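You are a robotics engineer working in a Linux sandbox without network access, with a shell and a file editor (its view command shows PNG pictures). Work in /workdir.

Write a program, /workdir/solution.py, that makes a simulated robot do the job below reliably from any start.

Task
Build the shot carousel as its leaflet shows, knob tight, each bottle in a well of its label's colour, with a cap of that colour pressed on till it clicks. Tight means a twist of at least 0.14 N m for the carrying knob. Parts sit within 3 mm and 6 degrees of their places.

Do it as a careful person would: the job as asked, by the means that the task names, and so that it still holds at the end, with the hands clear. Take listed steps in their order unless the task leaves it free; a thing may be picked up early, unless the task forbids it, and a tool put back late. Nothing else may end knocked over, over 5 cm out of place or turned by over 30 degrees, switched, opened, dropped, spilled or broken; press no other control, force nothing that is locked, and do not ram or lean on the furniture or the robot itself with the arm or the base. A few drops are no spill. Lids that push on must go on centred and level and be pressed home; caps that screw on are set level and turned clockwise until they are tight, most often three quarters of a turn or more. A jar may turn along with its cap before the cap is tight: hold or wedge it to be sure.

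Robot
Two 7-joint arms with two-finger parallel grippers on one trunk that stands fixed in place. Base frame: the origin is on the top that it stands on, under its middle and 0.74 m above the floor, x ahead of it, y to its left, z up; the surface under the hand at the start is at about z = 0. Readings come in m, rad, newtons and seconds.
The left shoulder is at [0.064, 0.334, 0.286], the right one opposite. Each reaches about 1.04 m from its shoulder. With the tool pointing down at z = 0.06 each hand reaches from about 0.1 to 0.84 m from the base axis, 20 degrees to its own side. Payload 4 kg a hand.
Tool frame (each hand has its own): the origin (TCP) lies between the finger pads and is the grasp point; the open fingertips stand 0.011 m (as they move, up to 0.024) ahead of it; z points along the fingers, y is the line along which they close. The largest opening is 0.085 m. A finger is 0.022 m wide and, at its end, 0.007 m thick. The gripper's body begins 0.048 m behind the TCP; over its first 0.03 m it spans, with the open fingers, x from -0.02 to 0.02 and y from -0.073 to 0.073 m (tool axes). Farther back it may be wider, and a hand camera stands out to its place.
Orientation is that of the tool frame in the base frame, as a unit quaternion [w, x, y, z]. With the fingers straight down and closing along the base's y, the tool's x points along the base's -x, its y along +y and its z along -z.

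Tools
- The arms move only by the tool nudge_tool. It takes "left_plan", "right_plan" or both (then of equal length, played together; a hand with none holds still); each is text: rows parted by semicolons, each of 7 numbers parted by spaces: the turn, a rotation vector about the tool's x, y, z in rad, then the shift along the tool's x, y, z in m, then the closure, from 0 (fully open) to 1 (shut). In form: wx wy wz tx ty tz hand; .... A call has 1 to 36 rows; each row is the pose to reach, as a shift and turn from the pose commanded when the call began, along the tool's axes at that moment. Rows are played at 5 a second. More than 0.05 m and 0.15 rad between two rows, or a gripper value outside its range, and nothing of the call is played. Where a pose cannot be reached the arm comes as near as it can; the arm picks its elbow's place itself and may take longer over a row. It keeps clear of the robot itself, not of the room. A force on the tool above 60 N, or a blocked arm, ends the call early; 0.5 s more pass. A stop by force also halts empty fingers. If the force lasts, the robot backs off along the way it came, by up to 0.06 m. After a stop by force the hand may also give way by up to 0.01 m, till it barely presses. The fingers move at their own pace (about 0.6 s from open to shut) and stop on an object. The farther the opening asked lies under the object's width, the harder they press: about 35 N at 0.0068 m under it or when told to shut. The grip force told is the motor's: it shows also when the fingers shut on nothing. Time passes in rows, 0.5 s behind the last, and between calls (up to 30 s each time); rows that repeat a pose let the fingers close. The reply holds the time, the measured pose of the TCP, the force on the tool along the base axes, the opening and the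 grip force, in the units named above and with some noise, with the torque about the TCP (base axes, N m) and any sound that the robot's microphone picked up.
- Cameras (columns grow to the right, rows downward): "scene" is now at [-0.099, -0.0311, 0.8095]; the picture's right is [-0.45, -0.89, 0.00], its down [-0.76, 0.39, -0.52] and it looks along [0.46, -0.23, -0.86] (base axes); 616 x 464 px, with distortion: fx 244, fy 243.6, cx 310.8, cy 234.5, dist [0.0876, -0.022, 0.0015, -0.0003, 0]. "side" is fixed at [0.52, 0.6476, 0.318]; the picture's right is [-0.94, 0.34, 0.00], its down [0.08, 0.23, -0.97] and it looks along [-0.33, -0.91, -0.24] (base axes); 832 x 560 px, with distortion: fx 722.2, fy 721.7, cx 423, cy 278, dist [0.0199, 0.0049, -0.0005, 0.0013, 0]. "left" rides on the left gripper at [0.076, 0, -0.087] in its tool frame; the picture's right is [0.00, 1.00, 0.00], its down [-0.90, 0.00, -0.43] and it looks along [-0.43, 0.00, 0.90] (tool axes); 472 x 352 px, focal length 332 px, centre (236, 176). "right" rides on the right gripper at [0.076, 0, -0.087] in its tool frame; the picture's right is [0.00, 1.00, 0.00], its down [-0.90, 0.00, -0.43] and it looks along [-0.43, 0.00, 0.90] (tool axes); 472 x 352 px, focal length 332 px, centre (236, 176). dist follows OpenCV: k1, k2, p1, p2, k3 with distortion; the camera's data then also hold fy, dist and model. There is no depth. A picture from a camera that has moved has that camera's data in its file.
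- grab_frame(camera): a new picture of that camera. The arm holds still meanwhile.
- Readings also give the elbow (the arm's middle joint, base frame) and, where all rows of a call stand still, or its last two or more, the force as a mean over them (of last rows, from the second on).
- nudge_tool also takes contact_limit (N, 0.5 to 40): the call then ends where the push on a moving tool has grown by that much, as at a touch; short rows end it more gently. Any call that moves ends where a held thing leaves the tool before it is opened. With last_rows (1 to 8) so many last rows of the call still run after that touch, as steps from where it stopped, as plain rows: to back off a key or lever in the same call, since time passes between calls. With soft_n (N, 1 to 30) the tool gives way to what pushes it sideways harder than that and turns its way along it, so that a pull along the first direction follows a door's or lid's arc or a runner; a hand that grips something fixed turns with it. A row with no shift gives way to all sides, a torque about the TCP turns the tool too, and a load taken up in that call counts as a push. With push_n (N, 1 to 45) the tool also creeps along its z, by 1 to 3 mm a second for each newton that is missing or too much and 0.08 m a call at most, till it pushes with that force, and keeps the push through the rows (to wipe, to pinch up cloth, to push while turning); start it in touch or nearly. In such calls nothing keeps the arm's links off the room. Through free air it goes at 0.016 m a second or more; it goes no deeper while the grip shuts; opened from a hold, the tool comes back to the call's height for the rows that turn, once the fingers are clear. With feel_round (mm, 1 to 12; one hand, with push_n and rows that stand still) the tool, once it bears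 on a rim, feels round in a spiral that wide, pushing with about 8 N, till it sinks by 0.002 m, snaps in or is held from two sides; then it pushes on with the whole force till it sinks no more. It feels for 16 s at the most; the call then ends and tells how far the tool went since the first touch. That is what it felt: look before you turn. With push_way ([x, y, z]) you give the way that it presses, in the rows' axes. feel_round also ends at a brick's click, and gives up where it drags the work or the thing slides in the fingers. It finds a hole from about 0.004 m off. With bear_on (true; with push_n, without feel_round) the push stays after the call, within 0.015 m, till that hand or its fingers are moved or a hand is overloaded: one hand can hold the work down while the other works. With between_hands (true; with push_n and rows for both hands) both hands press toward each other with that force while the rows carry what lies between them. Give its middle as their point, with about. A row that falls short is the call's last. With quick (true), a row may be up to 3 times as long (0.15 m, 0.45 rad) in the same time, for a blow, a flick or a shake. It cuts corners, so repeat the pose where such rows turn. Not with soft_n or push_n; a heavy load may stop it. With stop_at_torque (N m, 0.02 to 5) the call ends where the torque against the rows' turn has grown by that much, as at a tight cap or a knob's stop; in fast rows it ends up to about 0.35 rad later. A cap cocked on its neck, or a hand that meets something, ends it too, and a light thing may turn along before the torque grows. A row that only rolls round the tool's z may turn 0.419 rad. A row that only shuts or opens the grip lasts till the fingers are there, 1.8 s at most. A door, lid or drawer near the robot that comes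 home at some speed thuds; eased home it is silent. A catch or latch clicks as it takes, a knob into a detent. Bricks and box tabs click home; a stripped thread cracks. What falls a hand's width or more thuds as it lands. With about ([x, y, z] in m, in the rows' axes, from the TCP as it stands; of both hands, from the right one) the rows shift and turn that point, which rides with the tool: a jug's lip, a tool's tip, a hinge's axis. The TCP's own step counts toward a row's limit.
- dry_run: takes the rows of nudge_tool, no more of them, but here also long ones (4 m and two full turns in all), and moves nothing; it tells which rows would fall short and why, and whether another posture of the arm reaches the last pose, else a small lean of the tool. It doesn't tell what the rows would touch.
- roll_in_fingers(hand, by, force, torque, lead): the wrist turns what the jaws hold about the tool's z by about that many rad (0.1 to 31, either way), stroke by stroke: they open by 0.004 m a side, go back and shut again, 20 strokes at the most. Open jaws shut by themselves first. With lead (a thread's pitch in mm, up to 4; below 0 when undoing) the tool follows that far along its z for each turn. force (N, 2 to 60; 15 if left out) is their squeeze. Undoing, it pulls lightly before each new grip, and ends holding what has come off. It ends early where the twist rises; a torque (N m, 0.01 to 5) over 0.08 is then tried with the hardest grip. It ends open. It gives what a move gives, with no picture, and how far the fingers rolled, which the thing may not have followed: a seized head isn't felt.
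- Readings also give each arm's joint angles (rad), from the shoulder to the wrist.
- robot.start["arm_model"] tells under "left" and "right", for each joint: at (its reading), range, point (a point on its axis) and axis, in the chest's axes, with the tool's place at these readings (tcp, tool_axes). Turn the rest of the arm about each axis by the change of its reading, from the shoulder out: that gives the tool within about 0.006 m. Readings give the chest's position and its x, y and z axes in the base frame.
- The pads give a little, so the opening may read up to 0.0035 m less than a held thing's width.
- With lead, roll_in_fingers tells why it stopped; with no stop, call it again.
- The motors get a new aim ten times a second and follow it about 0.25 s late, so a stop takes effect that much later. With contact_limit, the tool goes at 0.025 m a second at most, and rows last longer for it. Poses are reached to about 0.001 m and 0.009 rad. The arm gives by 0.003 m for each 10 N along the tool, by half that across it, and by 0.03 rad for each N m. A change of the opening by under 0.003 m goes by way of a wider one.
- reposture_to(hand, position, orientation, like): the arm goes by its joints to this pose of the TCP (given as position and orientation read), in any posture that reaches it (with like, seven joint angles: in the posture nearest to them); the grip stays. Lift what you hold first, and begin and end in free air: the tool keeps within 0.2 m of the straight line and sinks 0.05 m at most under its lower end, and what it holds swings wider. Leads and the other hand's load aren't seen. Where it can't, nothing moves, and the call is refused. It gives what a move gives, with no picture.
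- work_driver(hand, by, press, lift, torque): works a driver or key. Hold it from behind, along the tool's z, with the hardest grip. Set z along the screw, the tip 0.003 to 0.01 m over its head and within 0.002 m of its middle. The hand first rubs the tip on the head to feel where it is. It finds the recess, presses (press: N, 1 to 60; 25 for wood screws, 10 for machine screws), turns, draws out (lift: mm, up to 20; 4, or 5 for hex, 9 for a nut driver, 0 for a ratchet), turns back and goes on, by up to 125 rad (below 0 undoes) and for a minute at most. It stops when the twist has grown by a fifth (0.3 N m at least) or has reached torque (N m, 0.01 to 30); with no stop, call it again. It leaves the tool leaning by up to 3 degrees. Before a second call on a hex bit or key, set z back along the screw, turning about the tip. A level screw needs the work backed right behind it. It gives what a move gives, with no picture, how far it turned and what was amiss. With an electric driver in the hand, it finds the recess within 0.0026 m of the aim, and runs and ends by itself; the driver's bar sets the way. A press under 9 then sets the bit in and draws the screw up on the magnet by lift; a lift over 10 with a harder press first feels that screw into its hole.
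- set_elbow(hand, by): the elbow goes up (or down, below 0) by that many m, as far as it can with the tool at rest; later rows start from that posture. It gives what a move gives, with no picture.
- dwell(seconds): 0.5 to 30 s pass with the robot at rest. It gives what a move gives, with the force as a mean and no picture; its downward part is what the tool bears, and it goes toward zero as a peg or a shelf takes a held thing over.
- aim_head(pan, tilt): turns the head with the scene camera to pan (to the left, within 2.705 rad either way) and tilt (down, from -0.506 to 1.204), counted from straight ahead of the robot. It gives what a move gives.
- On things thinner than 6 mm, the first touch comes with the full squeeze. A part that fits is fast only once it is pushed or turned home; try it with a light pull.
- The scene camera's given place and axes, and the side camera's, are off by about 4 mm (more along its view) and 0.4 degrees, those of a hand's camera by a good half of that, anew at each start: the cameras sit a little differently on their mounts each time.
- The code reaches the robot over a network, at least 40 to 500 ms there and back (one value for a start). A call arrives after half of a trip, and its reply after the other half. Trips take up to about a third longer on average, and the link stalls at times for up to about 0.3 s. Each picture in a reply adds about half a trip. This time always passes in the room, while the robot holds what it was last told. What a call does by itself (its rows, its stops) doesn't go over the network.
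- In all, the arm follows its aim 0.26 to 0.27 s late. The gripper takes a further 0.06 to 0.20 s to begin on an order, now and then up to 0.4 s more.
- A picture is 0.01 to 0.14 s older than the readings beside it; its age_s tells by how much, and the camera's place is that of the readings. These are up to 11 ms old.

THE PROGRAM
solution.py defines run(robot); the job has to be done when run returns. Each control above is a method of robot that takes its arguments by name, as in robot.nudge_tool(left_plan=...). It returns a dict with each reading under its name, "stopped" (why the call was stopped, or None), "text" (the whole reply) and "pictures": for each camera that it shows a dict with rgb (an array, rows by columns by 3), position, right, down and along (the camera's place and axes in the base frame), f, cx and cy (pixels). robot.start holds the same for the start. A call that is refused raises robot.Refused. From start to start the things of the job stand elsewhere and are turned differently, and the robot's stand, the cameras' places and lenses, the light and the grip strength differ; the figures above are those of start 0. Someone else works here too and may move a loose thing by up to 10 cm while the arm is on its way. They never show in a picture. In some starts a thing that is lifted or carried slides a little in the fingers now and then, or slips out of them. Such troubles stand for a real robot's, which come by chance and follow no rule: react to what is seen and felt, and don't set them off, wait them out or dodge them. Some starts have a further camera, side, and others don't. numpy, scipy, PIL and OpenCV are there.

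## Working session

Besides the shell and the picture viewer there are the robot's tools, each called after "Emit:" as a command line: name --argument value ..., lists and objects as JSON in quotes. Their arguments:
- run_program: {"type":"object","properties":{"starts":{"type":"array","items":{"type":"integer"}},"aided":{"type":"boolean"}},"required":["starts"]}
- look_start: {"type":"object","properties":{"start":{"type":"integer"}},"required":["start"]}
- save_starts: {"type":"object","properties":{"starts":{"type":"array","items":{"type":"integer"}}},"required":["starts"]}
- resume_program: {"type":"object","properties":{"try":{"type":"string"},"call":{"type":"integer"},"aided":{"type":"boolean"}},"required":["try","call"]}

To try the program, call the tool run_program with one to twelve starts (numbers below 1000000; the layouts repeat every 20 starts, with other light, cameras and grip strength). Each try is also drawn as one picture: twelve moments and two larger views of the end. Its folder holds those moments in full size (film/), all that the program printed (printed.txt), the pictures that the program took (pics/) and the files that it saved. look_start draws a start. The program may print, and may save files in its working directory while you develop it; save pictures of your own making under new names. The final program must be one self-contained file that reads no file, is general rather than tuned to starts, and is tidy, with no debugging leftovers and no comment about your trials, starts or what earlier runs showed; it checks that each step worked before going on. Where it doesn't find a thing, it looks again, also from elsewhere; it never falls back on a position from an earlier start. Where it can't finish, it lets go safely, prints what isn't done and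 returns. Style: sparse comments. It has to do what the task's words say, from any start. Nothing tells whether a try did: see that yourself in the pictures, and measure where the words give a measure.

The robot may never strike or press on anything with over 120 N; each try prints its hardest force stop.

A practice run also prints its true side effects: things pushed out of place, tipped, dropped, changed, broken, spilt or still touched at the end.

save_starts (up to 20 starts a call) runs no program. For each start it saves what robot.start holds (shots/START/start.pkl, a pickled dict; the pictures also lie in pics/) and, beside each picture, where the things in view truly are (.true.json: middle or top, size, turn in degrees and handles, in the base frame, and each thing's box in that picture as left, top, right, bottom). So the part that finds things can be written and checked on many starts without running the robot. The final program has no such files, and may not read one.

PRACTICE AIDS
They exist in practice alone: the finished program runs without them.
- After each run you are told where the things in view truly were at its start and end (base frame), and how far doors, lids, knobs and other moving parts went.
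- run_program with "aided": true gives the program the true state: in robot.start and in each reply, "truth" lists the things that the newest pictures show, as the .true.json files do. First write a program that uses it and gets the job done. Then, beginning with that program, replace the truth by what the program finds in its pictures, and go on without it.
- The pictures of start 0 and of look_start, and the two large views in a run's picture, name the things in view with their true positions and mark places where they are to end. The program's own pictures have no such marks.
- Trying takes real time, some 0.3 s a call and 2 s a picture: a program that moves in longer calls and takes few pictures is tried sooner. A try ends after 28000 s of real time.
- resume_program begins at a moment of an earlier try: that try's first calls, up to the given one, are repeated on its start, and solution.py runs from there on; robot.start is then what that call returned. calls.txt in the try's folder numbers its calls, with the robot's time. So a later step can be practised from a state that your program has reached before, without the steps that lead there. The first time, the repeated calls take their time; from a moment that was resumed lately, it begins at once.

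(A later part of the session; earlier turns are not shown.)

Emit:
run_program --starts '[30,31,32,33,34,35,36,37,38,39]'

```text
start 30: the program ran to its end; ended at 893 s after 566 calls; force stops 0; side effects: none; picture: runs/018_start30/film.png
truly, at the start (base frame, m): carousel foot middle [0.325, 0.038, 0.075], turned -88.0 degrees; bearing ring middle [0.434, 0.236, 0.006], turned -1.0 degrees; day turntable middle [0.263, 0.275, 0.027], turned -79.0 degrees; ginger shot bottle middle [0.333, -0.383, 0.042], turned -12.0 degrees; turmeric shot bottle middle [0.129, -0.178, 0.042], turned 83.0 degrees; ginger shot bottle middle [0.556, -0.206, 0.042], turned 90.0 degrees; turmeric shot bottle middle [0.382, -0.309, 0.042], turned -8.0 degrees; ginger shot bottle middle [0.447, -0.088, 0.042], turned -98.0 degrees; turmeric shot bottle middle [0.287, -0.09, 0.042], turned 175.0 degrees; ginger shot bottle middle [0.505, -0.063, 0.042], turned 167.0 degrees; column sleeve middle [0.444, 0.095, 0.025], turned 98.0 degrees; green shot cap middle [0.046, -0.177, 0.009], turned 169.0 degrees; orange shot cap middle [0.208, -0.039, 0.009], turned 13.0 degrees; green shot cap middle [0.355, -0.087, 0.009], turned -129.0 degrees; orange shot cap middle [0.445, -0.156, 0.009], turned 98.0 degrees; green shot cap middle [0.241, -0.153, 0.009], turned 26.0 degrees
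truly, at the end (base frame, m): carousel foot middle [0.315, 0.092, 0.075], turned -93.0 degrees; bearing ring middle [0.315, 0.093, 0.026], turned -48.0 degrees; day turntable middle [0.314, 0.092, 0.059], turned -93.0 degrees; ginger shot bottle middle [0.252, 0.095, 0.08], turned 108.0 degrees; turmeric shot bottle middle [0.279, 0.144, 0.08], turned 98.0 degrees; ginger shot bottle middle [0.37, 0.063, 0.08], turned 149.0 degrees; turmeric shot bottle middle [0.373, 0.117, 0.08], turned 21.0 degrees; ginger shot bottle middle [0.272, 0.046, 0.08], turned -99.0 degrees; turmeric shot bottle middle [0.326, 0.03, 0.08], turned -112.0 degrees; ginger shot bottle middle [0.333, 0.153, 0.08], turned -163.0 degrees; column sleeve middle [0.314, 0.092, 0.111], turned 113.0 degrees; green shot cap middle [0.333, 0.153, 0.116], turned -123.0 degrees; orange shot cap middle [0.279, 0.144, 0.116], turned 43.0 degrees; green shot cap middle [0.37, 0.063, 0.116], turned -115.0 degrees; orange shot cap middle [0.373, 0.117, 0.116], turned 154.0 degrees; green shot cap middle [0.252, 0.095, 0.116], turned 25.0 degrees
[566] The carousel is built.
real 1470 cpu 50

start 31: the program ran to its end; ended at 1073 s after 570 calls; force stops 0; side effects: none; picture: runs/018_start31/film.png
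truly, at the start (base frame, m): carousel foot middle [0.34, 0.06, 0.075], turned -90.0 degrees; bearing ring middle [0.471, 0.112, 0.006], turned 42.0 degrees; day turntable middle [0.326, 0.288, 0.027], turned -93.0 degrees; ginger shot bottle middle [0.259, -0.233, 0.042], turned -114.0 degrees; turmeric shot bottle middle [0.37, -0.073, 0.042], turned 14.0 degrees; ginger shot bottle middle [0.086, 0.03, 0.042], turned -108.0 degrees; turmeric shot bottle middle [0.183, -0.272, 0.042], turned -2.0 degrees; ginger shot bottle middle [0.344, -0.175, 0.042], turned 86.0 degrees; turmeric shot bottle middle [0.142, -0.055, 0.042], turned 101.0 degrees; ginger shot bottle middle [0.561, -0.195, 0.042], turned -62.0 degrees; column sleeve middle [0.145, 0.098, 0.025], turned -153.0 degrees; green shot cap middle [0.453, -0.099, 0.009], turned 45.0 degrees; orange shot cap middle [0.17, -0.147, 0.009], turned 159.0 degrees; green shot cap middle [0.463, -0.246, 0.009], turned -153.0 degrees; orange shot cap middle [0.152, -0.328, 0.009], turned -3.0 degrees; green shot cap middle [0.216, -0.04, 0.009], turned -151.0 degrees
truly, at the end (base frame, m): carousel foot middle [0.34, 0.06, 0.075], turned -90.0 degrees; bearing ring middle [0.34, 0.06, 0.026], turned 11.0 degrees; day turntable middle [0.34, 0.06, 0.059], turned -136.0 degrees; ginger shot bottle middle [0.297, 0.105, 0.08], turned -111.0 degrees; turmeric shot bottle middle [0.398, 0.038, 0.08], turned 46.0 degrees; ginger shot bottle middle [0.277, 0.054, 0.08], turned -121.0 degrees; turmeric shot bottle middle [0.347, 0.123, 0.08], turned -30.0 degrees; ginger shot bottle middle [0.359, 0.001, 0.08], turned 107.0 degrees; turmeric shot bottle middle [0.305, 0.006, 0.08], turned 106.0 degrees; ginger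 shot bottle middle [0.394, 0.093, 0.08], turned -60.0 degrees; column sleeve middle [0.34, 0.06, 0.111], turned -168.0 degrees; green shot cap middle [0.359, 0.001, 0.116], turned 31.0 degrees; orange shot cap middle [0.305, 0.006, 0.116], turned 159.0 degrees; green shot cap middle [0.394, 0.093, 0.116], turned -107.0 degrees; orange shot cap middle [0.347, 0.123, 0.116], turned -3.0 degrees; green shot cap middle [0.277, 0.054, 0.116], turned -149.0 degrees
[238] Trying again: the ginger bottle has slipped out of the fingers.
[343] Trying again: the turmeric bottle has slipped out of the fingers.
[570] The carousel is built.
real 1736 cpu 55

start 32: the program ran to its end; ended at 1066 s after 545 calls; force stops 0; side effects: none; picture: runs/018_start32/film.png
truly, at the start (base frame, m): carousel foot middle [0.328, 0.063, 0.075], turned -89.0 degrees; bearing ring middle [0.497, 0.032, 0.006], turned 173.0 degrees; day turntable middle [0.32, 0.279, 0.027], turned 81.0 degrees; ginger shot bottle middle [0.06, -0.122, 0.042], turned -74.0 degrees; turmeric shot bottle middle [0.175, -0.095, 0.042], turned 157.0 degrees; ginger shot bottle middle [0.181, -0.303, 0.042], turned -81.0 degrees; turmeric shot bottle middle [0.297, -0.057, 0.042], turned 40.0 degrees; ginger shot bottle middle [0.508, -0.18, 0.042], turned 163.0 degrees; turmeric shot bottle middle [0.267, -0.226, 0.042], turned -67.0 degrees; ginger shot bottle middle [0.33, -0.146, 0.042], turned -29.0 degrees; column sleeve middle [0.506, 0.218, 0.025], turned -64.0 degrees; green shot cap middle [0.371, -0.278, 0.009], turned 69.0 degrees; orange shot cap middle [0.18, -0.233, 0.009], turned 59.0 degrees; green shot cap middle [0.207, -0.035, 0.009], turned -43.0 degrees;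 orange shot cap middle [0.335, -0.216, 0.009], turned -40.0 degrees; green shot cap middle [0.442, -0.112, 0.009], turned -115.0 degrees
truly, at the end (base frame, m): carousel foot middle [0.329, 0.063, 0.075], turned -90.0 degrees; bearing ring middle [0.329, 0.062, 0.026], turned 161.0 degrees; day turntable middle [0.329, 0.063, 0.059], turned 37.0 degrees; ginger shot bottle middle [0.271, 0.036, 0.08], turned -29.0 degrees; turmeric shot bottle middle [0.272, 0.092, 0.08], turned -172.0 degrees; ginger shot bottle middle [0.367, 0.013, 0.08], turned 130.0 degrees; turmeric shot bottle middle [0.313, 0.001, 0.08], turned 53.0 degrees; ginger shot bottle middle [0.317, 0.125, 0.08], turned -120.0 degrees; turmeric shot bottle middle [0.369, 0.11, 0.08], turned -142.0 degrees; ginger shot bottle middle [0.392, 0.061, 0.08], turned -28.0 degrees; column sleeve middle [0.329, 0.062, 0.111], turned -94.0 degrees; green shot cap middle [0.271, 0.036, 0.116], turned 122.0 degrees; orange shot cap middle [0.313, 0.001, 0.116], turned 14.0 degrees; green shot cap middle [0.317, 0.125, 0.116], turned -43.0 degrees; orange shot cap middle [0.369, 0.11, 0.116], turned 63.0 degrees; green shot cap middle [0.392, 0.061, 0.116], turned -101.0 degrees
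[545] The carousel is built.
real 1730 cpu 58

start 33: the program ran to its end; ended at 1109 s after 635 calls; force stops 0; side effects: none; picture: runs/018_start33/film.png
truly, at the start (base frame, m): carousel foot middle [0.325, -0.003, 0.075], turned -89.0 degrees; bearing ring middle [0.475, 0.135, 0.006], turned -90.0 degrees; day turntable middle [0.317, 0.236, 0.027], turned -95.0 degrees; ginger shot bottle middle [0.509, -0.252, 0.042], turned 151.0 degrees; turmeric shot bottle middle [0.452, -0.051, 0.042], turned 40.0 degrees; ginger shot bottle middle [0.303, -0.287, 0.042], turned 89.0 degrees; turmeric shot bottle middle [0.253, -0.175, 0.042], turned -88.0 degrees; ginger shot bottle middle [0.164, -0.019, 0.042], turned 19.0 degrees; turmeric shot bottle middle [0.342, -0.162, 0.042], turned -9.0 degrees; ginger shot bottle middle [0.428, -0.227, 0.042], turned 115.0 degrees; column sleeve middle [0.206, 0.041, 0.025], turned -125.0 degrees; green shot cap middle [0.104, -0.121, 0.009], turned -92.0 degrees; orange shot cap middle [0.243, -0.33, 0.009], turned -4.0 degrees; green shot cap middle [0.344, -0.342, 0.009], turned 70.0 degrees; orange shot cap middle [0.4, -0.16, 0.009], turned 123.0 degrees; green shot cap middle [0.159, -0.242, 0.009], turned 6.0 degrees
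truly, at the end (base frame, m): carousel foot middle [0.326, -0.003, 0.075], turned -89.0 degrees; bearing ring middle [0.326, -0.003, 0.026], turned -119.0 degrees; day turntable middle [0.325, -0.003, 0.059], turned -121.0 degrees; ginger shot bottle middle [0.359, -0.056, 0.08], turned -118.0 degrees; turmeric shot bottle middle [0.389, -0.008, 0.08], turned 42.0 degrees; ginger shot bottle middle [0.267, -0.025, 0.08], turned 91.0 degrees; turmeric shot bottle middle [0.306, -0.063, 0.08], turned -72.0 degrees; ginger shot bottle middle [0.271, 0.029, 0.08], turned 37.0 degrees; turmeric shot bottle middle [0.317, 0.058, 0.08], turned 83.0 degrees; ginger shot bottle middle [0.368, 0.043, 0.08], turned 147.0 degrees; column sleeve middle [0.325, -0.003, 0.111], turned -63.0 degrees; green shot cap middle [0.271, 0.029, 0.116], turned -61.0 degrees; orange shot cap middle [0.317, 0.058, 0.116], turned 25.0 degrees; green shot cap middle [0.368, 0.043, 0.116], turned 69.0 degrees; orange shot cap middle [0.306, -0.063, 0.116], turned 151.0 degrees; green shot cap middle [0.267, -0.025, 0.116], turned 51.0 degrees
[404] Trying again: the carousel is not where it was.
[635] The carousel is built.
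real 1792 cpu 71

start 34: the program ran to its end; ended at 1417 s after 654 calls; force stops 0; side effects: none; picture: runs/018_start34/film.png
truly, at the start (base frame, m): carousel foot middle [0.297, 0.098, 0.075], turned -91.0 degrees; bearing ring middle [0.444, 0.278, 0.006], turned -111.0 degrees; day turntable middle [0.235, 0.338, 0.027], turned -3.0 degrees; ginger shot bottle middle [0.182, -0.033, 0.042], turned 53.0 degrees; turmeric shot bottle middle [0.289, -0.021, 0.042], turned 100.0 degrees; ginger shot bottle middle [0.227, -0.287, 0.042], turned 161.0 degrees; turmeric shot bottle middle [0.206, -0.105, 0.042], turned -13.0 degrees; ginger shot bottle middle [0.412, -0.079, 0.042], turned 86.0 degrees; turmeric shot bottle middle [0.355, -0.287, 0.042], turned -4.0 degrees; ginger shot bottle middle [0.151, -0.31, 0.042], turned -154.0 degrees; column sleeve middle [0.453, 0.138, 0.025], turned 139.0 degrees; green shot cap middle [0.124, -0.228, 0.009], turned -72.0 degrees; orange shot cap middle [0.079, -0.066, 0.009], turned -83.0 degrees; green shot cap middle [0.163, 0.061, 0.009], turned 162.0 degrees; orange shot cap middle [0.132, -0.152, 0.009], turned 149.0 degrees; green shot cap middle [0.453, 0.021, 0.009], turned 107.0 degrees
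truly, at the end (base frame, m): carousel foot middle [0.297, 0.098, 0.075], turned -91.0 degrees; bearing ring middle [0.298, 0.098, 0.026], turned -151.0 degrees; day turntable middle [0.298, 0.098, 0.059], turned -16.0 degrees; ginger shot bottle middle [0.281, 0.038, 0.08], turned 41.0 degrees; turmeric shot bottle middle [0.361, 0.096, 0.08], turned -154.0 degrees; ginger shot bottle middle [0.334, 0.046, 0.08], turned 7.0 degrees; turmeric shot bottle middle [0.287, 0.159, 0.08], turned 18.0 degrees; ginger shot bottle middle [0.339, 0.146, 0.08], turned 102.0 degrees; turmeric shot bottle middle [0.239, 0.074, 0.08], turned -4.0 degrees; ginger shot bottle middle [0.242, 0.128, 0.08], turned -13.0 degrees; column sleeve middle [0.298, 0.098, 0.111], turned 156.0 degrees; green shot cap middle [0.334, 0.046, 0.116], turned -133.0 degrees; orange shot cap middle [0.287, 0.159, 0.116], turned -7.0 degrees; green shot cap middle [0.242, 0.128, 0.116], turned 3.0 degrees; orange shot cap middle [0.361, 0.096, 0.116], turned -165.0 degrees; green shot cap middle [0.339, 0.146, 0.116], turned 123.0 degrees
[333] Trying again: the right hand was stopped on its way.
[337] Trying again: the ginger bottle has slipped out of the fingers.
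[479] Trying again: the carousel is not where it was.
[500] Trying again: the green cap has slipped out of the fingers.
[654] The carousel is built.
real 2183 cpu 75

start 35: the program ran to its end; ended at 731 s after 421 calls; force stops 0; side effects: none; picture: runs/018_start35/film.png
truly, at the start (base frame, m): carousel foot middle [0.34, -0.34, 0.075], turned -90.0 degrees; bearing ring middle [0.49, -0.296, 0.006], turned -109.0 degrees; day turntable middle [0.305, -0.116, 0.027], turned 8.0 degrees; ginger shot bottle middle [0.255, -0.61, 0.042], turned 85.0 degrees; turmeric shot bottle middle [0.457, -0.538, 0.042], turned 79.0 degrees; ginger shot bottle middle [0.493, -0.609, 0.042], turned -122.0 degrees; turmeric shot bottle middle [0.117, -0.482, 0.042], turned 122.0 degrees; ginger shot bottle middle [0.198, -0.371, 0.042], turned 69.0 degrees; turmeric shot bottle middle [0.183, -0.579, 0.042], turned 60.0 degrees; ginger shot bottle middle [0.279, -0.706, 0.042], turned 175.0 degrees; column sleeve middle [0.473, -0.369, 0.025], turned 29.0 degrees; green shot cap middle [0.239, -0.455, 0.009], turned -145.0 degrees; orange shot cap middle [0.433, -0.644, 0.009], turned -81.0 degrees; green shot cap middle [0.329, -0.626, 0.009], turned -44.0 degrees; orange shot cap middle [0.175, -0.498, 0.009], turned -171.0 degrees; green shot cap middle [0.092, -0.623, 0.009], turned -12.0 degrees
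truly, at the end (base frame, m): carousel foot middle [0.34, -0.34, 0.075], turned -90.0 degrees; bearing ring middle [0.34, -0.34, 0.026], turned -117.0 degrees; day turntable middle [0.341, -0.34, 0.059], turned -36.0 degrees; ginger shot bottle middle [0.304, -0.391, 0.08], turned 130.0 degrees; turmeric shot bottle middle [0.457, -0.538, 0.042], turned 79.0 degrees; ginger shot bottle middle [0.396, -0.309, 0.08], turned -92.0 degrees; turmeric shot bottle middle [0.117, -0.482, 0.042], turned 122.0 degrees; ginger shot bottle middle [0.176, -0.313, 0.018], turned 17.0 degrees; turmeric shot bottle middle [0.183, -0.579, 0.042], turned 60.0 degrees; ginger shot bottle middle [0.357, -0.399, 0.08], turned 160.0 degrees; column sleeve middle [0.341, -0.339, 0.111], turned 21.0 degrees; green shot cap middle [0.239, -0.455, 0.009], turned -145.0 degrees; orange shot cap middle [0.433, -0.644, 0.009], turned -81.0 degrees; green shot cap middle [0.329, -0.626, 0.009], turned -44.0 degrees; orange shot cap middle [0.175, -0.498, 0.009], turned -171.0 degrees; green shot cap middle [0.092, -0.623, 0.009], turned -12.0 degrees
[118] Trying again: the turntable has slipped out of the fingers.
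[150] Trying again: the sleeve has slipped out of the fingers.
[338] Trying again: the ginger bottle has slipped out of the fingers.
[347] Trying again: no hand can get at the ginger bottle.
[351] Trying again: no hand can get at the ginger bottle.
[355] Trying again: no hand can get at the ginger bottle.
[359] Trying again: no hand can get at the ginger bottle.
[363] Trying again: no hand can get at the ginger bottle.
[367] Trying again: no hand can get at the ginger bottle.
[371] Trying again: no hand can get at the ginger bottle.
[375] Trying again: no hand can get at the ginger bottle.
[379] Trying again: no hand can get at the ginger bottle.
[383] Trying again: no hand can get at the ginger bottle.
[387] Trying again: no hand can get at the ginger bottle.
[391] Trying again: no hand can get at the ginger bottle.
[395] Trying again: no hand can get at the ginger bottle.
[399] Trying again: no hand can get at the ginger bottle.
[403] Trying again: no hand can get at the ginger bottle.
[407] Trying again: no hand can get at the ginger bottle.
[411] Trying again: no hand can get at the ginger bottle.
[415] Trying again: no hand can get at the ginger bottle.
[419] Trying again: no hand can get at the ginger bottle.
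[419] Stopping: the same step keeps failing.
[421] Not done: 1 x ginger bottle not in place; 3 x turmeric bottle not in place; 4 x green cap not in place; 3 x orange cap not in place.
real 1101 cpu 57

start 36: the program ran to its end; ended at 457 s after 306 calls; force stops 0; side effects: none; picture: runs/018_start36/film.png
truly, at the start (base frame, m): carousel foot middle [0.29, 0.113, 0.075], turned 93.0 degrees; bearing ring middle [0.428, 0.229, 0.006], turned -89.0 degrees; day turntable middle [0.267, 0.327, 0.027], turned -98.0 degrees; ginger shot bottle middle [0.42, 0.096, 0.042], turned -32.0 degrees; turmeric shot bottle middle [0.288, -0.217, 0.042], turned -21.0 degrees; ginger shot bottle middle [0.038, -0.242, 0.042], turned -70.0 degrees; turmeric shot bottle middle [0.36, -0.271, 0.042], turned 0.0 degrees; ginger shot bottle middle [0.302, -0.055, 0.042], turned -97.0 degrees; turmeric shot bottle middle [0.4, -0.126, 0.042], turned -62.0 degrees; ginger shot bottle middle [0.396, -0.186, 0.042], turned 96.0 degrees; column sleeve middle [0.43, 0.002, 0.025], turned -85.0 degrees; green shot cap middle [0.076, 0.07, 0.009], turned -103.0 degrees; orange shot cap middle [0.556, -0.091, 0.009], turned 55.0 degrees; green shot cap middle [0.152, -0.062, 0.009], turned 109.0 degrees; orange shot cap middle [0.155, -0.159, 0.009], turned 109.0 degrees; green shot cap middle [0.119, 0.148, 0.009], turned -94.0 degrees
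truly, at the end (base frame, m): carousel foot middle [0.29, 0.113, 0.075], turned 93.0 degrees; bearing ring middle [0.289, 0.113, 0.026], turned -121.0 degrees; day turntable middle [0.289, 0.113, 0.059], turned -116.0 degrees; ginger shot bottle middle [0.42, 0.096, 0.042], turned -32.0 degrees; turmeric shot bottle middle [0.288, -0.217, 0.042], turned -21.0 degrees; ginger shot bottle middle [0.038, -0.242, 0.042], turned -70.0 degrees; turmeric shot bottle middle [0.36, -0.271, 0.042], turned 0.0 degrees; ginger shot bottle middle [0.302, -0.055, 0.042], turned -97.0 degrees; turmeric shot bottle middle [0.4, -0.126, 0.042], turned -62.0 degrees; ginger shot bottle middle [0.396, -0.186, 0.042], turned 96.0 degrees; column sleeve middle [0.289, 0.113, 0.111], turned -71.0 degrees; green shot cap middle [0.076, 0.07, 0.009], turned -103.0 degrees; orange shot cap middle [0.556, -0.091, 0.009], turned 55.0 degrees; green shot cap middle [0.152, -0.062, 0.009], turned 109.0 degrees; orange shot cap middle [0.155, -0.159, 0.009], turned 109.0 degrees; green shot cap middle [0.119, 0.148, 0.009], turned -94.0 degrees
[133] Trying again: the knob is not where it was.
[142] Trying again: the knob is not where it was.
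[151] Trying again: the knob is not where it was.
[160] Trying again: the knob is not where it was.
[169] Trying again: the knob is not where it was.
[178] Trying again: the knob is not where it was.
[187] Trying again: the knob is not where it was.
[196] Trying again: the knob is not where it was.
[205] Trying again: the knob is not where it was.
[214] Trying again: the knob is not where it was.
[223] Trying again: the knob is not where it was.
[232] Trying again: the knob is not where it was.
[241] Trying again: the knob is not where it was.
[250] Trying again: the knob is not where it was.
[259] Trying again: the knob is not where it was.
[268] Trying again: the knob is not where it was.
[277] Trying again: the knob is not where it was.
[286] Trying again: the knob is not where it was.
[295] Trying again: the knob is not where it was.
[304] Trying again: the knob is not where it was.
[304] Stopping: the same step keeps failing.
[306] While getting clear: the right hand was stopped on its way.
[306] Not done: 1 x knob not in place; 4 x ginger bottle not in place; 3 x turmeric bottle not in place; 4 x green cap not in place; 3 x orange cap not in place; knob not tight.
real 599 cpu 71

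start 37: the program ran to its end; ended at 1028 s after 611 calls; force stops 0; side effects: none; picture: runs/018_start37/film.png
truly, at the start (base frame, m): carousel foot middle [0.312, -0.033, 0.075], turned -94.0 degrees; bearing ring middle [0.467, -0.101, 0.006], turned 170.0 degrees; day turntable middle [0.342, 0.2, 0.027], turned -88.0 degrees; ginger shot bottle middle [0.362, -0.29, 0.042], turned -165.0 degrees; turmeric shot bottle middle [0.183, -0.143, 0.042], turned -108.0 degrees; ginger shot bottle middle [0.436, -0.358, 0.042], turned 12.0 degrees; turmeric shot bottle middle [0.271, -0.308, 0.042], turned -24.0 degrees; ginger shot bottle middle [0.164, 0.02, 0.042], turned 82.0 degrees; turmeric shot bottle middle [0.43, 0.033, 0.042], turned 102.0 degrees; ginger shot bottle middle [0.485, -0.3, 0.042], turned -81.0 degrees; column sleeve middle [0.49, 0.187, 0.025], turned 130.0 degrees; green shot cap middle [0.117, -0.143, 0.009], turned 110.0 degrees; orange shot cap middle [0.174, -0.35, 0.009], turned -116.0 degrees; green shot cap middle [0.365, -0.351, 0.009], turned 18.0 degrees; orange shot cap middle [0.377, -0.417, 0.009], turned -164.0 degrees; green shot cap middle [0.099, -0.422, 0.009], turned -139.0 degrees
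truly, at the end (base frame, m): carousel foot middle [0.311, -0.033, 0.075], turned -94.0 degrees; bearing ring middle [0.312, -0.033, 0.026], turned 149.0 degrees; day turntable middle [0.311, -0.033, 0.059], turned -118.0 degrees; ginger shot bottle middle [0.354, 0.014, 0.08], turned -104.0 degrees; turmeric shot bottle middle [0.295, -0.095, 0.08], turned -109.0 degrees; ginger shot bottle middle [0.254, -0.057, 0.08], turned 117.0 degrees; turmeric shot bottle middle [0.374, -0.037, 0.08], turned 81.0 degrees; ginger shot bottle middle [0.256, -0.004, 0.08], turned 80.0 degrees; turmeric shot bottle middle [0.299, 0.029, 0.08], turned 131.0 degrees; ginger shot bottle middle [0.348, -0.085, 0.08], turned -97.0 degrees; column sleeve middle [0.311, -0.033, 0.111], turned 81.0 degrees; green shot cap middle [0.256, -0.004, 0.116], turned 138.0 degrees; orange shot cap middle [0.299, 0.029, 0.116], turned -71.0 degrees; green shot cap middle [0.254, -0.057, 0.116], turned 78.0 degrees; orange shot cap middle [0.295, -0.095, 0.116], turned -119.0 degrees; green shot cap middle [0.354, 0.014, 0.116], turned -124.0 degrees
[465] Trying again: the fingers met something at the green cap.
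[611] The carousel is built.
real 1652 cpu 60

start 38: the program ran to its end; ended at 672 s after 346 calls; force stops 0; side effects: none; picture: runs/018_start38/film.png
truly, at the start (base frame, m): carousel foot middle [0.359, -0.153, 0.075], turned -84.0 degrees; bearing ring middle [0.495, 0.001, 0.006], turned -96.0 degrees; day turntable middle [0.301, 0.077, 0.027], turned -102.0 degrees; ginger shot bottle middle [0.284, -0.467, 0.042], turned -176.0 degrees; turmeric shot bottle middle [0.191, -0.416, 0.042], turned -135.0 degrees; ginger shot bottle middle [0.182, -0.164, 0.042], turned 130.0 degrees; turmeric shot bottle middle [0.391, -0.295, 0.042], turned 55.0 degrees; ginger shot bottle middle [0.484, -0.306, 0.042], turned -169.0 degrees; turmeric shot bottle middle [0.199, -0.228, 0.042], turned 114.0 degrees; ginger shot bottle middle [0.093, -0.473, 0.042], turned 11.0 degrees; column sleeve middle [0.482, -0.078, 0.025], turned -155.0 degrees; green shot cap middle [0.32, -0.357, 0.009], turned 48.0 degrees; orange shot cap middle [0.416, -0.407, 0.009], turned -141.0 degrees; green shot cap middle [0.066, -0.19, 0.009], turned -161.0 degrees; orange shot cap middle [0.555, -0.507, 0.009], turned 101.0 degrees; green shot cap middle [0.183, -0.084, 0.009], turned -159.0 degrees
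truly, at the end (base frame, m): carousel foot middle [0.359, -0.153, 0.075], turned -84.0 degrees; bearing ring middle [0.359, -0.153, 0.026], turned -99.0 degrees; day turntable middle [0.36, -0.153, 0.059], turned -131.0 degrees; ginger shot bottle middle [0.284, -0.467, 0.042], turned -176.0 degrees; turmeric shot bottle middle [0.191, -0.416, 0.042], turned -135.0 degrees; ginger shot bottle middle [0.182, -0.164, 0.042], turned 130.0 degrees; turmeric shot bottle middle [0.391, -0.295, 0.042], turned 55.0 degrees; ginger shot bottle middle [0.484, -0.306, 0.042], turned -169.0 degrees; turmeric shot bottle middle [0.199, -0.228, 0.042], turned 114.0 degrees; ginger shot bottle middle [0.093, -0.473, 0.042], turned 11.0 degrees; column sleeve middle [0.36, -0.152, 0.111], turned -144.0 degrees; green shot cap middle [0.32, -0.357, 0.009], turned 48.0 degrees; orange shot cap middle [0.416, -0.407, 0.009], turned -141.0 degrees; green shot cap middle [0.066, -0.19, 0.009], turned -161.0 degrees; orange shot cap middle [0.555, -0.507, 0.009], turned 101.0 degrees; green shot cap middle [0.183, -0.084, 0.009], turned -159.0 degrees
[343] Stopping: the knob does not run down its thread.
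[346] Not done: 4 x ginger bottle not in place; 3 x turmeric bottle not in place; 4 x green cap not in place; 3 x orange cap not in place; knob not tight.
real 1167 cpu 24

start 39: the program ran to its end; ended at 1053 s after 563 calls; force stops 0; side effects: none; picture: runs/018_start39/film.png
truly, at the start (base frame, m): carousel foot middle [0.285, 0.121, 0.075], turned -92.0 degrees; bearing ring middle [0.448, 0.243, 0.006], turned -86.0 degrees; day turntable middle [0.231, 0.357, 0.027], turned -90.0 degrees; ginger shot bottle middle [0.293, -0.083, 0.042], turned 104.0 degrees; turmeric shot bottle middle [0.44, 0.043, 0.042], turned -21.0 degrees; ginger shot bottle middle [0.172, 0.16, 0.042], turned -97.0 degrees; turmeric shot bottle middle [0.147, -0.307, 0.042], turned -133.0 degrees; ginger shot bottle middle [0.264, -0.323, 0.042], turned -64.0 degrees; turmeric shot bottle middle [0.314, -0.159, 0.042], turned -117.0 degrees; ginger shot bottle middle [0.19, -0.048, 0.042], turned 26.0 degrees; column sleeve middle [0.438, 0.115, 0.025], turned -109.0 degrees; green shot cap middle [0.383, -0.209, 0.009], turned -179.0 degrees; orange shot cap middle [0.191, -0.211, 0.009], turned -159.0 degrees; green shot cap middle [0.135, -0.135, 0.009], turned -149.0 degrees; orange shot cap middle [0.254, -0.001, 0.009], turned 79.0 degrees; green shot cap middle [0.48, -0.18, 0.009], turned 179.0 degrees
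truly, at the end (base frame, m): carousel foot middle [0.285, 0.121, 0.075], turned -92.0 degrees; bearing ring middle [0.285, 0.121, 0.026], turned -115.0 degrees; day turntable middle [0.285, 0.121, 0.059], turned -108.0 degrees; ginger shot bottle middle [0.33, 0.077, 0.08], turned 164.0 degrees; turmeric shot bottle middle [0.263, 0.18, 0.08], turned 69.0 degrees; ginger shot bottle middle [0.318, 0.175, 0.08], turned -98.0 degrees; turmeric shot bottle middle [0.347, 0.129, 0.08], turned -119.0 degrees; ginger shot bottle middle [0.224, 0.14, 0.08], turned -6.0 degrees; turmeric shot bottle middle [0.279, 0.058, 0.08], turned -58.0 degrees; ginger shot bottle middle [0.233, 0.086, 0.08], turned -19.0 degrees; column sleeve middle [0.285, 0.121, 0.111], turned -93.0 degrees; green shot cap middle [0.318, 0.175, 0.116], turned -134.0 degrees; orange shot cap middle [0.279, 0.058, 0.116], turned -162.0 degrees; green shot cap middle [0.224, 0.14, 0.116], turned -120.0 degrees; orange shot cap middle [0.263, 0.18, 0.116], turned 122.0 degrees; green shot cap middle [0.233, 0.086, 0.116], turned -136.0 degrees
[563] The carousel is built.
real 1669 cpu 58
```

```bash
cd /workdir; cp -r src /tmp/src018; grep -n "knob" runs/018_start38/log.txt | head -3; dev/lg 018_start38 118 215 170
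```

```text
86:139 step/hover/look_at_held/picture PIC held=('knob', [-0.2, 0.0, 41.0], 0.0)
93:148 step/tighten_knob/approach/travel t234 r [361.6, -151.2, 274.2] F[-0.2, -0.4, 0.0] Tz0.05 w51.7  
94:150 step/tighten_knob/approach/picture PIC held=None
118 step/insert/settle/move t188 r [362.4, -151.1, 204.7] F[0.9, 0.1, -0.4] Tz0.0 w27.0  
119 step/insert/settle/move t189 r [363.5, -151.4, 204.4] F[0.1, -0.5, -1.2] Tz0.0 w27.0  
120 step/insert/settle/move t190 r [363.5, -151.6, 204.3] F[-1.0, -0.9, -0.8] Tz0.0 w27.0  
121 step/insert/settle/move t191 r [362.3, -151.2, 204.2] F[0.5, -0.1, -0.2] Tz0.03 w27.0  
122 step/insert/settle/move t192 r [362.4, -151.2, 204.2] F[0.9, -0.3, -0.7] Tz-0.02 w27.0  
123 step/insert/lower/move t195 r [362.3, -151.8, 160.9] F[0.1, -0.7, 0.4] Tz0.01 w27.0  STOP14: touch
124 advance/step/let_go/grip t196 r [363.3, -152.1, 160.7] F[-0.2, -0.5, -0.1] Tz0.01 w37.9  
125 step/let_go/withdraw/move t198 r [363.7, -151.3, 251.0] F[0.0, -0.9, 0.2] Tz-0.01 w37.9  
127 advance/step/confirm/picture PIC held=None
129 step/pick/approach/travel t203 r [482.7, 87.4, 130.2] F[0.4, -0.2, 0.0] Tz0.0 w51.1  
131 step/pick/approach/picture PIC held=None
132 step/pick/reach_round/move t210 r [483.6, 88.2, 40.8] F[0.2, -0.1, 0.9] Tz0.03 w51.1  
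133 pick/close_on/settle/move t211 r [482.6, 88.7, 40.8] F[0.1, -0.3, -0.4] Tz-0.01 w51.1  
134 step/pick/close_on/grip t212 r [482.6, 88.8, 41.0] F[-0.1, 0.3, -0.3] Tz0.02 w34.8  
135 advance/step/pick/move t214 r [483.9, 88.5, 152.0] F[-1.6, 0.0, 0.6] Tz-0.01 w34.8  
137 hover/<genexpr>/carry/travel t217 r [361.1, -152.8, 227.0] F[-0.2, 0.5, 0.3] Tz0.02 w34.8  
139 step/hover/look_at_held/picture PIC held=('knob', [-0.2, 0.0, 41.0], 0.0)
140 run/advance/step/insert t220 r [360.6, -153.4, 197.3] F[0.0, 0.6, 0.0] Tz-0.01 w34.8  
141 step/insert/lower/move t222 r [360.4, -152.3, 185.4] F[-0.6, -0.7, 0.3] Tz0.0 w34.8  STOP6: touch
142 run/advance/step/start_thread t226 r [359.5, -155.3, 184.5] F[-2.3, -3.3, 4.1] Tz-0.01 w34.8  
143 advance/step/let_go/grip t228 r [359.4, -155.4, 184.5] F[-0.3, 0.3, -0.8] Tz0.02 w45.6  
144 step/let_go/withdraw/move t230 r [360.6, -154.4, 273.6] F[0.5, 0.0, -0.4] Tz0.02 w45.6  
146 advance/step/confirm/picture PIC held=None
148 step/tighten_knob/approach/travel t234 r [361.6, -151.2, 274.2] F[-0.2, -0.4, 0.0] Tz0.05 w51.7  
150 step/tighten_knob/approach/picture PIC held=None
151 step/tighten_knob/reach_round/move t241 r [361.6, -151.1, 184.2] F[-0.3, -0.3, -0.3] Tz0.03 w51.7  
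152 advance/step/tighten_knob/twist t244 r [361.4, -151.3, 184.1] F[-0.4, 0.0, -0.3] Tz0.0 w51.7  
153 tighten_knob/close_on/settle/move t245 r [361.7, -151.4, 183.2] F[0.0, -0.4, 0.5] Tz0.01 w51.7  
154 tighten_knob/close_on/settle/move t246 r [360.9, -152.3, 184.8] F[0.1, 0.1, -0.3] Tz0.0 w51.7  
155 step/tighten_knob/close_on/grip t248 r [359.3, -153.1, 184.8] F[-3.3, -3.4, 2.0] Tz0.02 w35.0  
156 advance/step/tighten_knob/twist t254 r [359.0, -153.3, 182.7] F[-3.9, -2.3, 5.2] Tz0.01 w35.0  
157 advance/step/tighten_knob/grip t255 r [358.9, -153.4, 182.6] F[0.4, -0.5, -0.2] Tz-0.02 w51.5  
158 advance/step/tighten_knob/twist t259 r [361.3, -151.7, 181.6] F[0.6, 0.3, 0.2] Tz-0.01 w51.5  
159 tighten_knob/close_on/settle/move t260 r [362.4, -151.1, 183.2] F[0.1, -0.1, -1.0] Tz-0.01 w51.5  
160 tighten_knob/close_on/settle/move t261 r [360.5, -152.1, 184.1] F[-1.0, 0.1, 0.2] Tz0.01 w51.5  
161 step/tighten_knob/close_on/grip t262 r [359.3, -153.4, 183.9] F[-3.8, -2.8, 1.7] Tz-0.01 w34.8  
162 advance/step/tighten_knob/twist t269 r [359.2, -153.6, 181.7] F[-2.0, -3.5, 5.1] Tz0.01 w34.8  
163 advance/step/tighten_knob/grip t271 r [359.1, -153.6, 181.7] F[-0.2, -0.3, -0.4] Tz-0.01 w51.3  
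164 advance/step/tighten_knob/twist t275 r [360.9, -151.9, 180.6] F[0.4, 0.2, -1.4] Tz0.02 w51.3  
165 tighten_knob/close_on/settle/move t275 r [361.6, -150.9, 182.2] F[-0.1, 0.0, -0.2] Tz-0.04 w51.3  
166 tighten_knob/close_on/settle/move t276 r [361.3, -152.2, 183.1] F[0.3, -0.4, 0.5] Tz0.03 w51.3  
167 tighten_knob/close_on/settle/move t277 r [360.1, -151.8, 182.9] F[-0.1, -0.5, 0.5] Tz0.0 w51.3  
168 step/tighten_knob/close_on/grip t279 r [359.2, -153.6, 183.1] F[-2.4, -1.9, 1.2] Tz-0.04 w34.9  
169 advance/step/tighten_knob/twist t285 r [359.1, -153.5, 181.1] F[-3.0, -4.7, 4.2] Tz0.05 w34.9  
170 advance/step/tighten_knob/grip t287 r [359.0, -153.6, 181.1] F[-0.4, 0.5, 0.8] Tz-0.01 w51.6  
171 advance/step/tighten_knob/twist t291 r [360.7, -152.4, 180.1] F[0.4, 0.2, -1.0] Tz0.0 w51.6  
172 tighten_knob/close_on/settle/move t291 r [361.6, -151.6, 180.9] F[0.5, 0.4, 0.4] Tz0.04 w51.6  
173 tighten_knob/close_on/settle/move t292 r [361.5, -152.8, 182.4] F[0.1, 0.7, 0.9] Tz-0.02 w51.6  
174 tighten_knob/close_on/settle/move t293 r [360.2, -152.4, 182.3] F[-0.3, -0.3, -1.1] Tz0.02 w51.6  
175 step/tighten_knob/close_on/grip t295 r [359.2, -153.5, 182.1] F[-0.7, -4.4, 0.8] Tz0.05 w34.8  
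176 advance/step/tighten_knob/twist t301 r [359.0, -152.8, 180.4] F[-2.6, -1.6, 3.4] Tz0.01 w34.8  
177 advance/step/tighten_knob/grip t303 r [358.9, -152.9, 180.4] F[-0.3, -0.8, -0.8] Tz-0.02 w51.9  
178 advance/step/tighten_knob/twist t307 r [360.2, -152.0, 178.8] F[-1.1, 0.1, -0.6] Tz0.03 w51.9  
179 tighten_knob/close_on/settle/move t307 r [361.2, -152.6, 179.9] F[0.1, 0.3, 0.3] Tz-0.02 w51.9  
180 tighten_knob/close_on/settle/move t308 r [361.4, -151.5, 182.3] F[0.6, 0.3, -1.1] Tz0.02 w51.9  
181 tighten_knob/close_on/settle/move t309 r [360.4, -152.4, 182.3] F[-0.4, 0.2, 0.0] Tz0.03 w51.9  
182 step/tighten_knob/close_on/grip t311 r [359.3, -153.8, 182.0] F[-1.0, -2.7, 1.2] Tz0.01 w34.8  
183 advance/step/tighten_knob/twist t317 r [358.9, -153.0, 180.1] F[-3.3, -3.0, 7.0] Tz0.04 w34.8  
184 advance/step/tighten_knob/grip t319 r [358.9, -153.0, 180.1] F[0.0, -0.2, -0.2] Tz0.01 w51.6  
185 advance/step/tighten_knob/twist t323 r [359.8, -152.4, 178.4] F[0.5, -0.2, -0.8] Tz-0.01 w51.6  
186 tighten_knob/close_on/settle/move t324 r [361.1, -151.8, 179.7] F[-0.5, 0.6, -0.5] Tz-0.01 w51.6  
187 tighten_knob/close_on/settle/move t324 r [360.8, -152.9, 180.8] F[-0.1, -0.9, 0.7] Tz0.0 w51.6  
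188 step/tighten_knob/close_on/grip t326 r [359.9, -154.1, 180.6] F[-3.2, -2.4, 0.8] Tz-0.01 w34.9  
189 advance/step/tighten_knob/twist t332 r [359.1, -152.5, 178.2] F[-4.9, 0.1, 4.2] Tz0.01 w34.9  
190 advance/step/tighten_knob/grip t334 r [359.0, -152.5, 178.1] F[-0.7, 0.8, 0.5] Tz-0.01 w51.5  
191 advance/step/tighten_knob/twist t338 r [361.2, -152.9, 176.7] F[-1.2, 0.0, -0.6] Tz0.01 w51.5  
192 tighten_knob/close_on/settle/move t339 r [361.9, -153.2, 179.2] F[-0.8, 0.4, -0.5] Tz0.02 w51.5  
193 tighten_knob/close_on/settle/move t339 r [360.9, -152.7, 180.0] F[0.1, 0.6, 0.0] Tz0.0 w51.5  
194 step/tighten_knob/close_on/grip t341 r [359.9, -154.1, 180.1] F[-3.7, -2.1, 0.6] Tz-0.03 w34.8  
195 advance/step/tighten_knob/twist t348 r [358.9, -152.5, 177.6] F[-4.2, 0.4, 3.7] Tz0.01 w34.8  
196 advance/step/tighten_knob/grip t350 r [358.8, -152.5, 177.6] F[-0.1, -0.3, -0.4] Tz-0.01 w51.6  
197 advance/step/tighten_knob/twist t354 r [360.6, -152.3, 176.2] F[-0.4, 0.1, -0.3] Tz0.02 w51.6  
198 tighten_knob/close_on/settle/move t354 r [362.1, -152.4, 178.4] F[-0.5, -0.2, -0.6] Tz0.04 w51.6  
199 tighten_knob/close_on/settle/move t355 r [361.9, -153.3, 179.6] F[0.3, 0.0, 0.1] Tz-0.03 w51.6  
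200 tighten_knob/close_on/settle/move t356 r [360.3, -153.1, 179.3] F[0.4, 0.7, -0.7] Tz-0.02 w51.6  
201 step/tighten_knob/close_on/grip t358 r [360.0, -153.9, 179.2] F[-1.2, -2.9, 1.3] Tz0.02 w34.8  
202 advance/step/tighten_knob/twist t365 r [359.2, -152.4, 177.0] F[-3.4, -1.0, 5.6] Tz0.05 w34.8  
203 advance/step/tighten_knob/grip t367 r [359.2, -152.5, 177.0] F[-0.7, 0.5, 0.0] Tz0.01 w51.7  
204 advance/step/tighten_knob/twist t371 r [360.6, -152.6, 175.5] F[-0.5, -0.7, 0.6] Tz0.01 w51.7  
205 tighten_knob/close_on/settle/move t372 r [361.7, -152.8, 177.3] F[-1.0, -0.3, 0.3] Tz-0.02 w51.7  
206 tighten_knob/close_on/settle/move t373 r [360.9, -152.8, 178.4] F[0.2, -1.0, -0.1] Tz0.0 w51.7  
207 step/tighten_knob/close_on/grip t374 r [360.3, -153.9, 178.3] F[-0.4, -2.5, 0.8] Tz-0.04 w34.8  
208 advance/step/tighten_knob/twist t382 r [359.1, -152.3, 176.1] F[-4.5, -1.6, 5.9] Tz-0.01 w34.8  
209 advance/step/tighten_knob/grip t383 r [359.1, -152.3, 176.0] F[0.4, 0.4, 0.0] Tz-0.02 w51.5  
210 advance/step/tighten_knob/twist t387 r [360.9, -153.6, 174.5] F[0.8, 0.1, 0.9] Tz0.0 w51.5  
211 tighten_knob/close_on/settle/move t388 r [362.1, -153.7, 176.5] F[-0.2, 1.2, -0.5] Tz0.01 w51.5  
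212 tighten_knob/close_on/settle/move t389 r [361.3, -152.3, 177.6] F[0.5, 0.8, -0.2] Tz0.01 w51.5  
213 tighten_knob/close_on/settle/move t390 r [360.1, -153.2, 178.6] F[0.0, -0.7, -0.4] Tz-0.01 w51.5  
214 step/tighten_knob/close_on/grip t391 r [359.9, -153.5, 178.7] F[-1.7, -2.6, 0.6] Tz0.02 w35.2  
215 advance/step/tighten_knob/twist t397 r [358.8, -152.8, 177.3] F[-0.3, -0.8, 0.2] Tz-0.14 w35.2  STOP25: the torque grew by the amount asked
```

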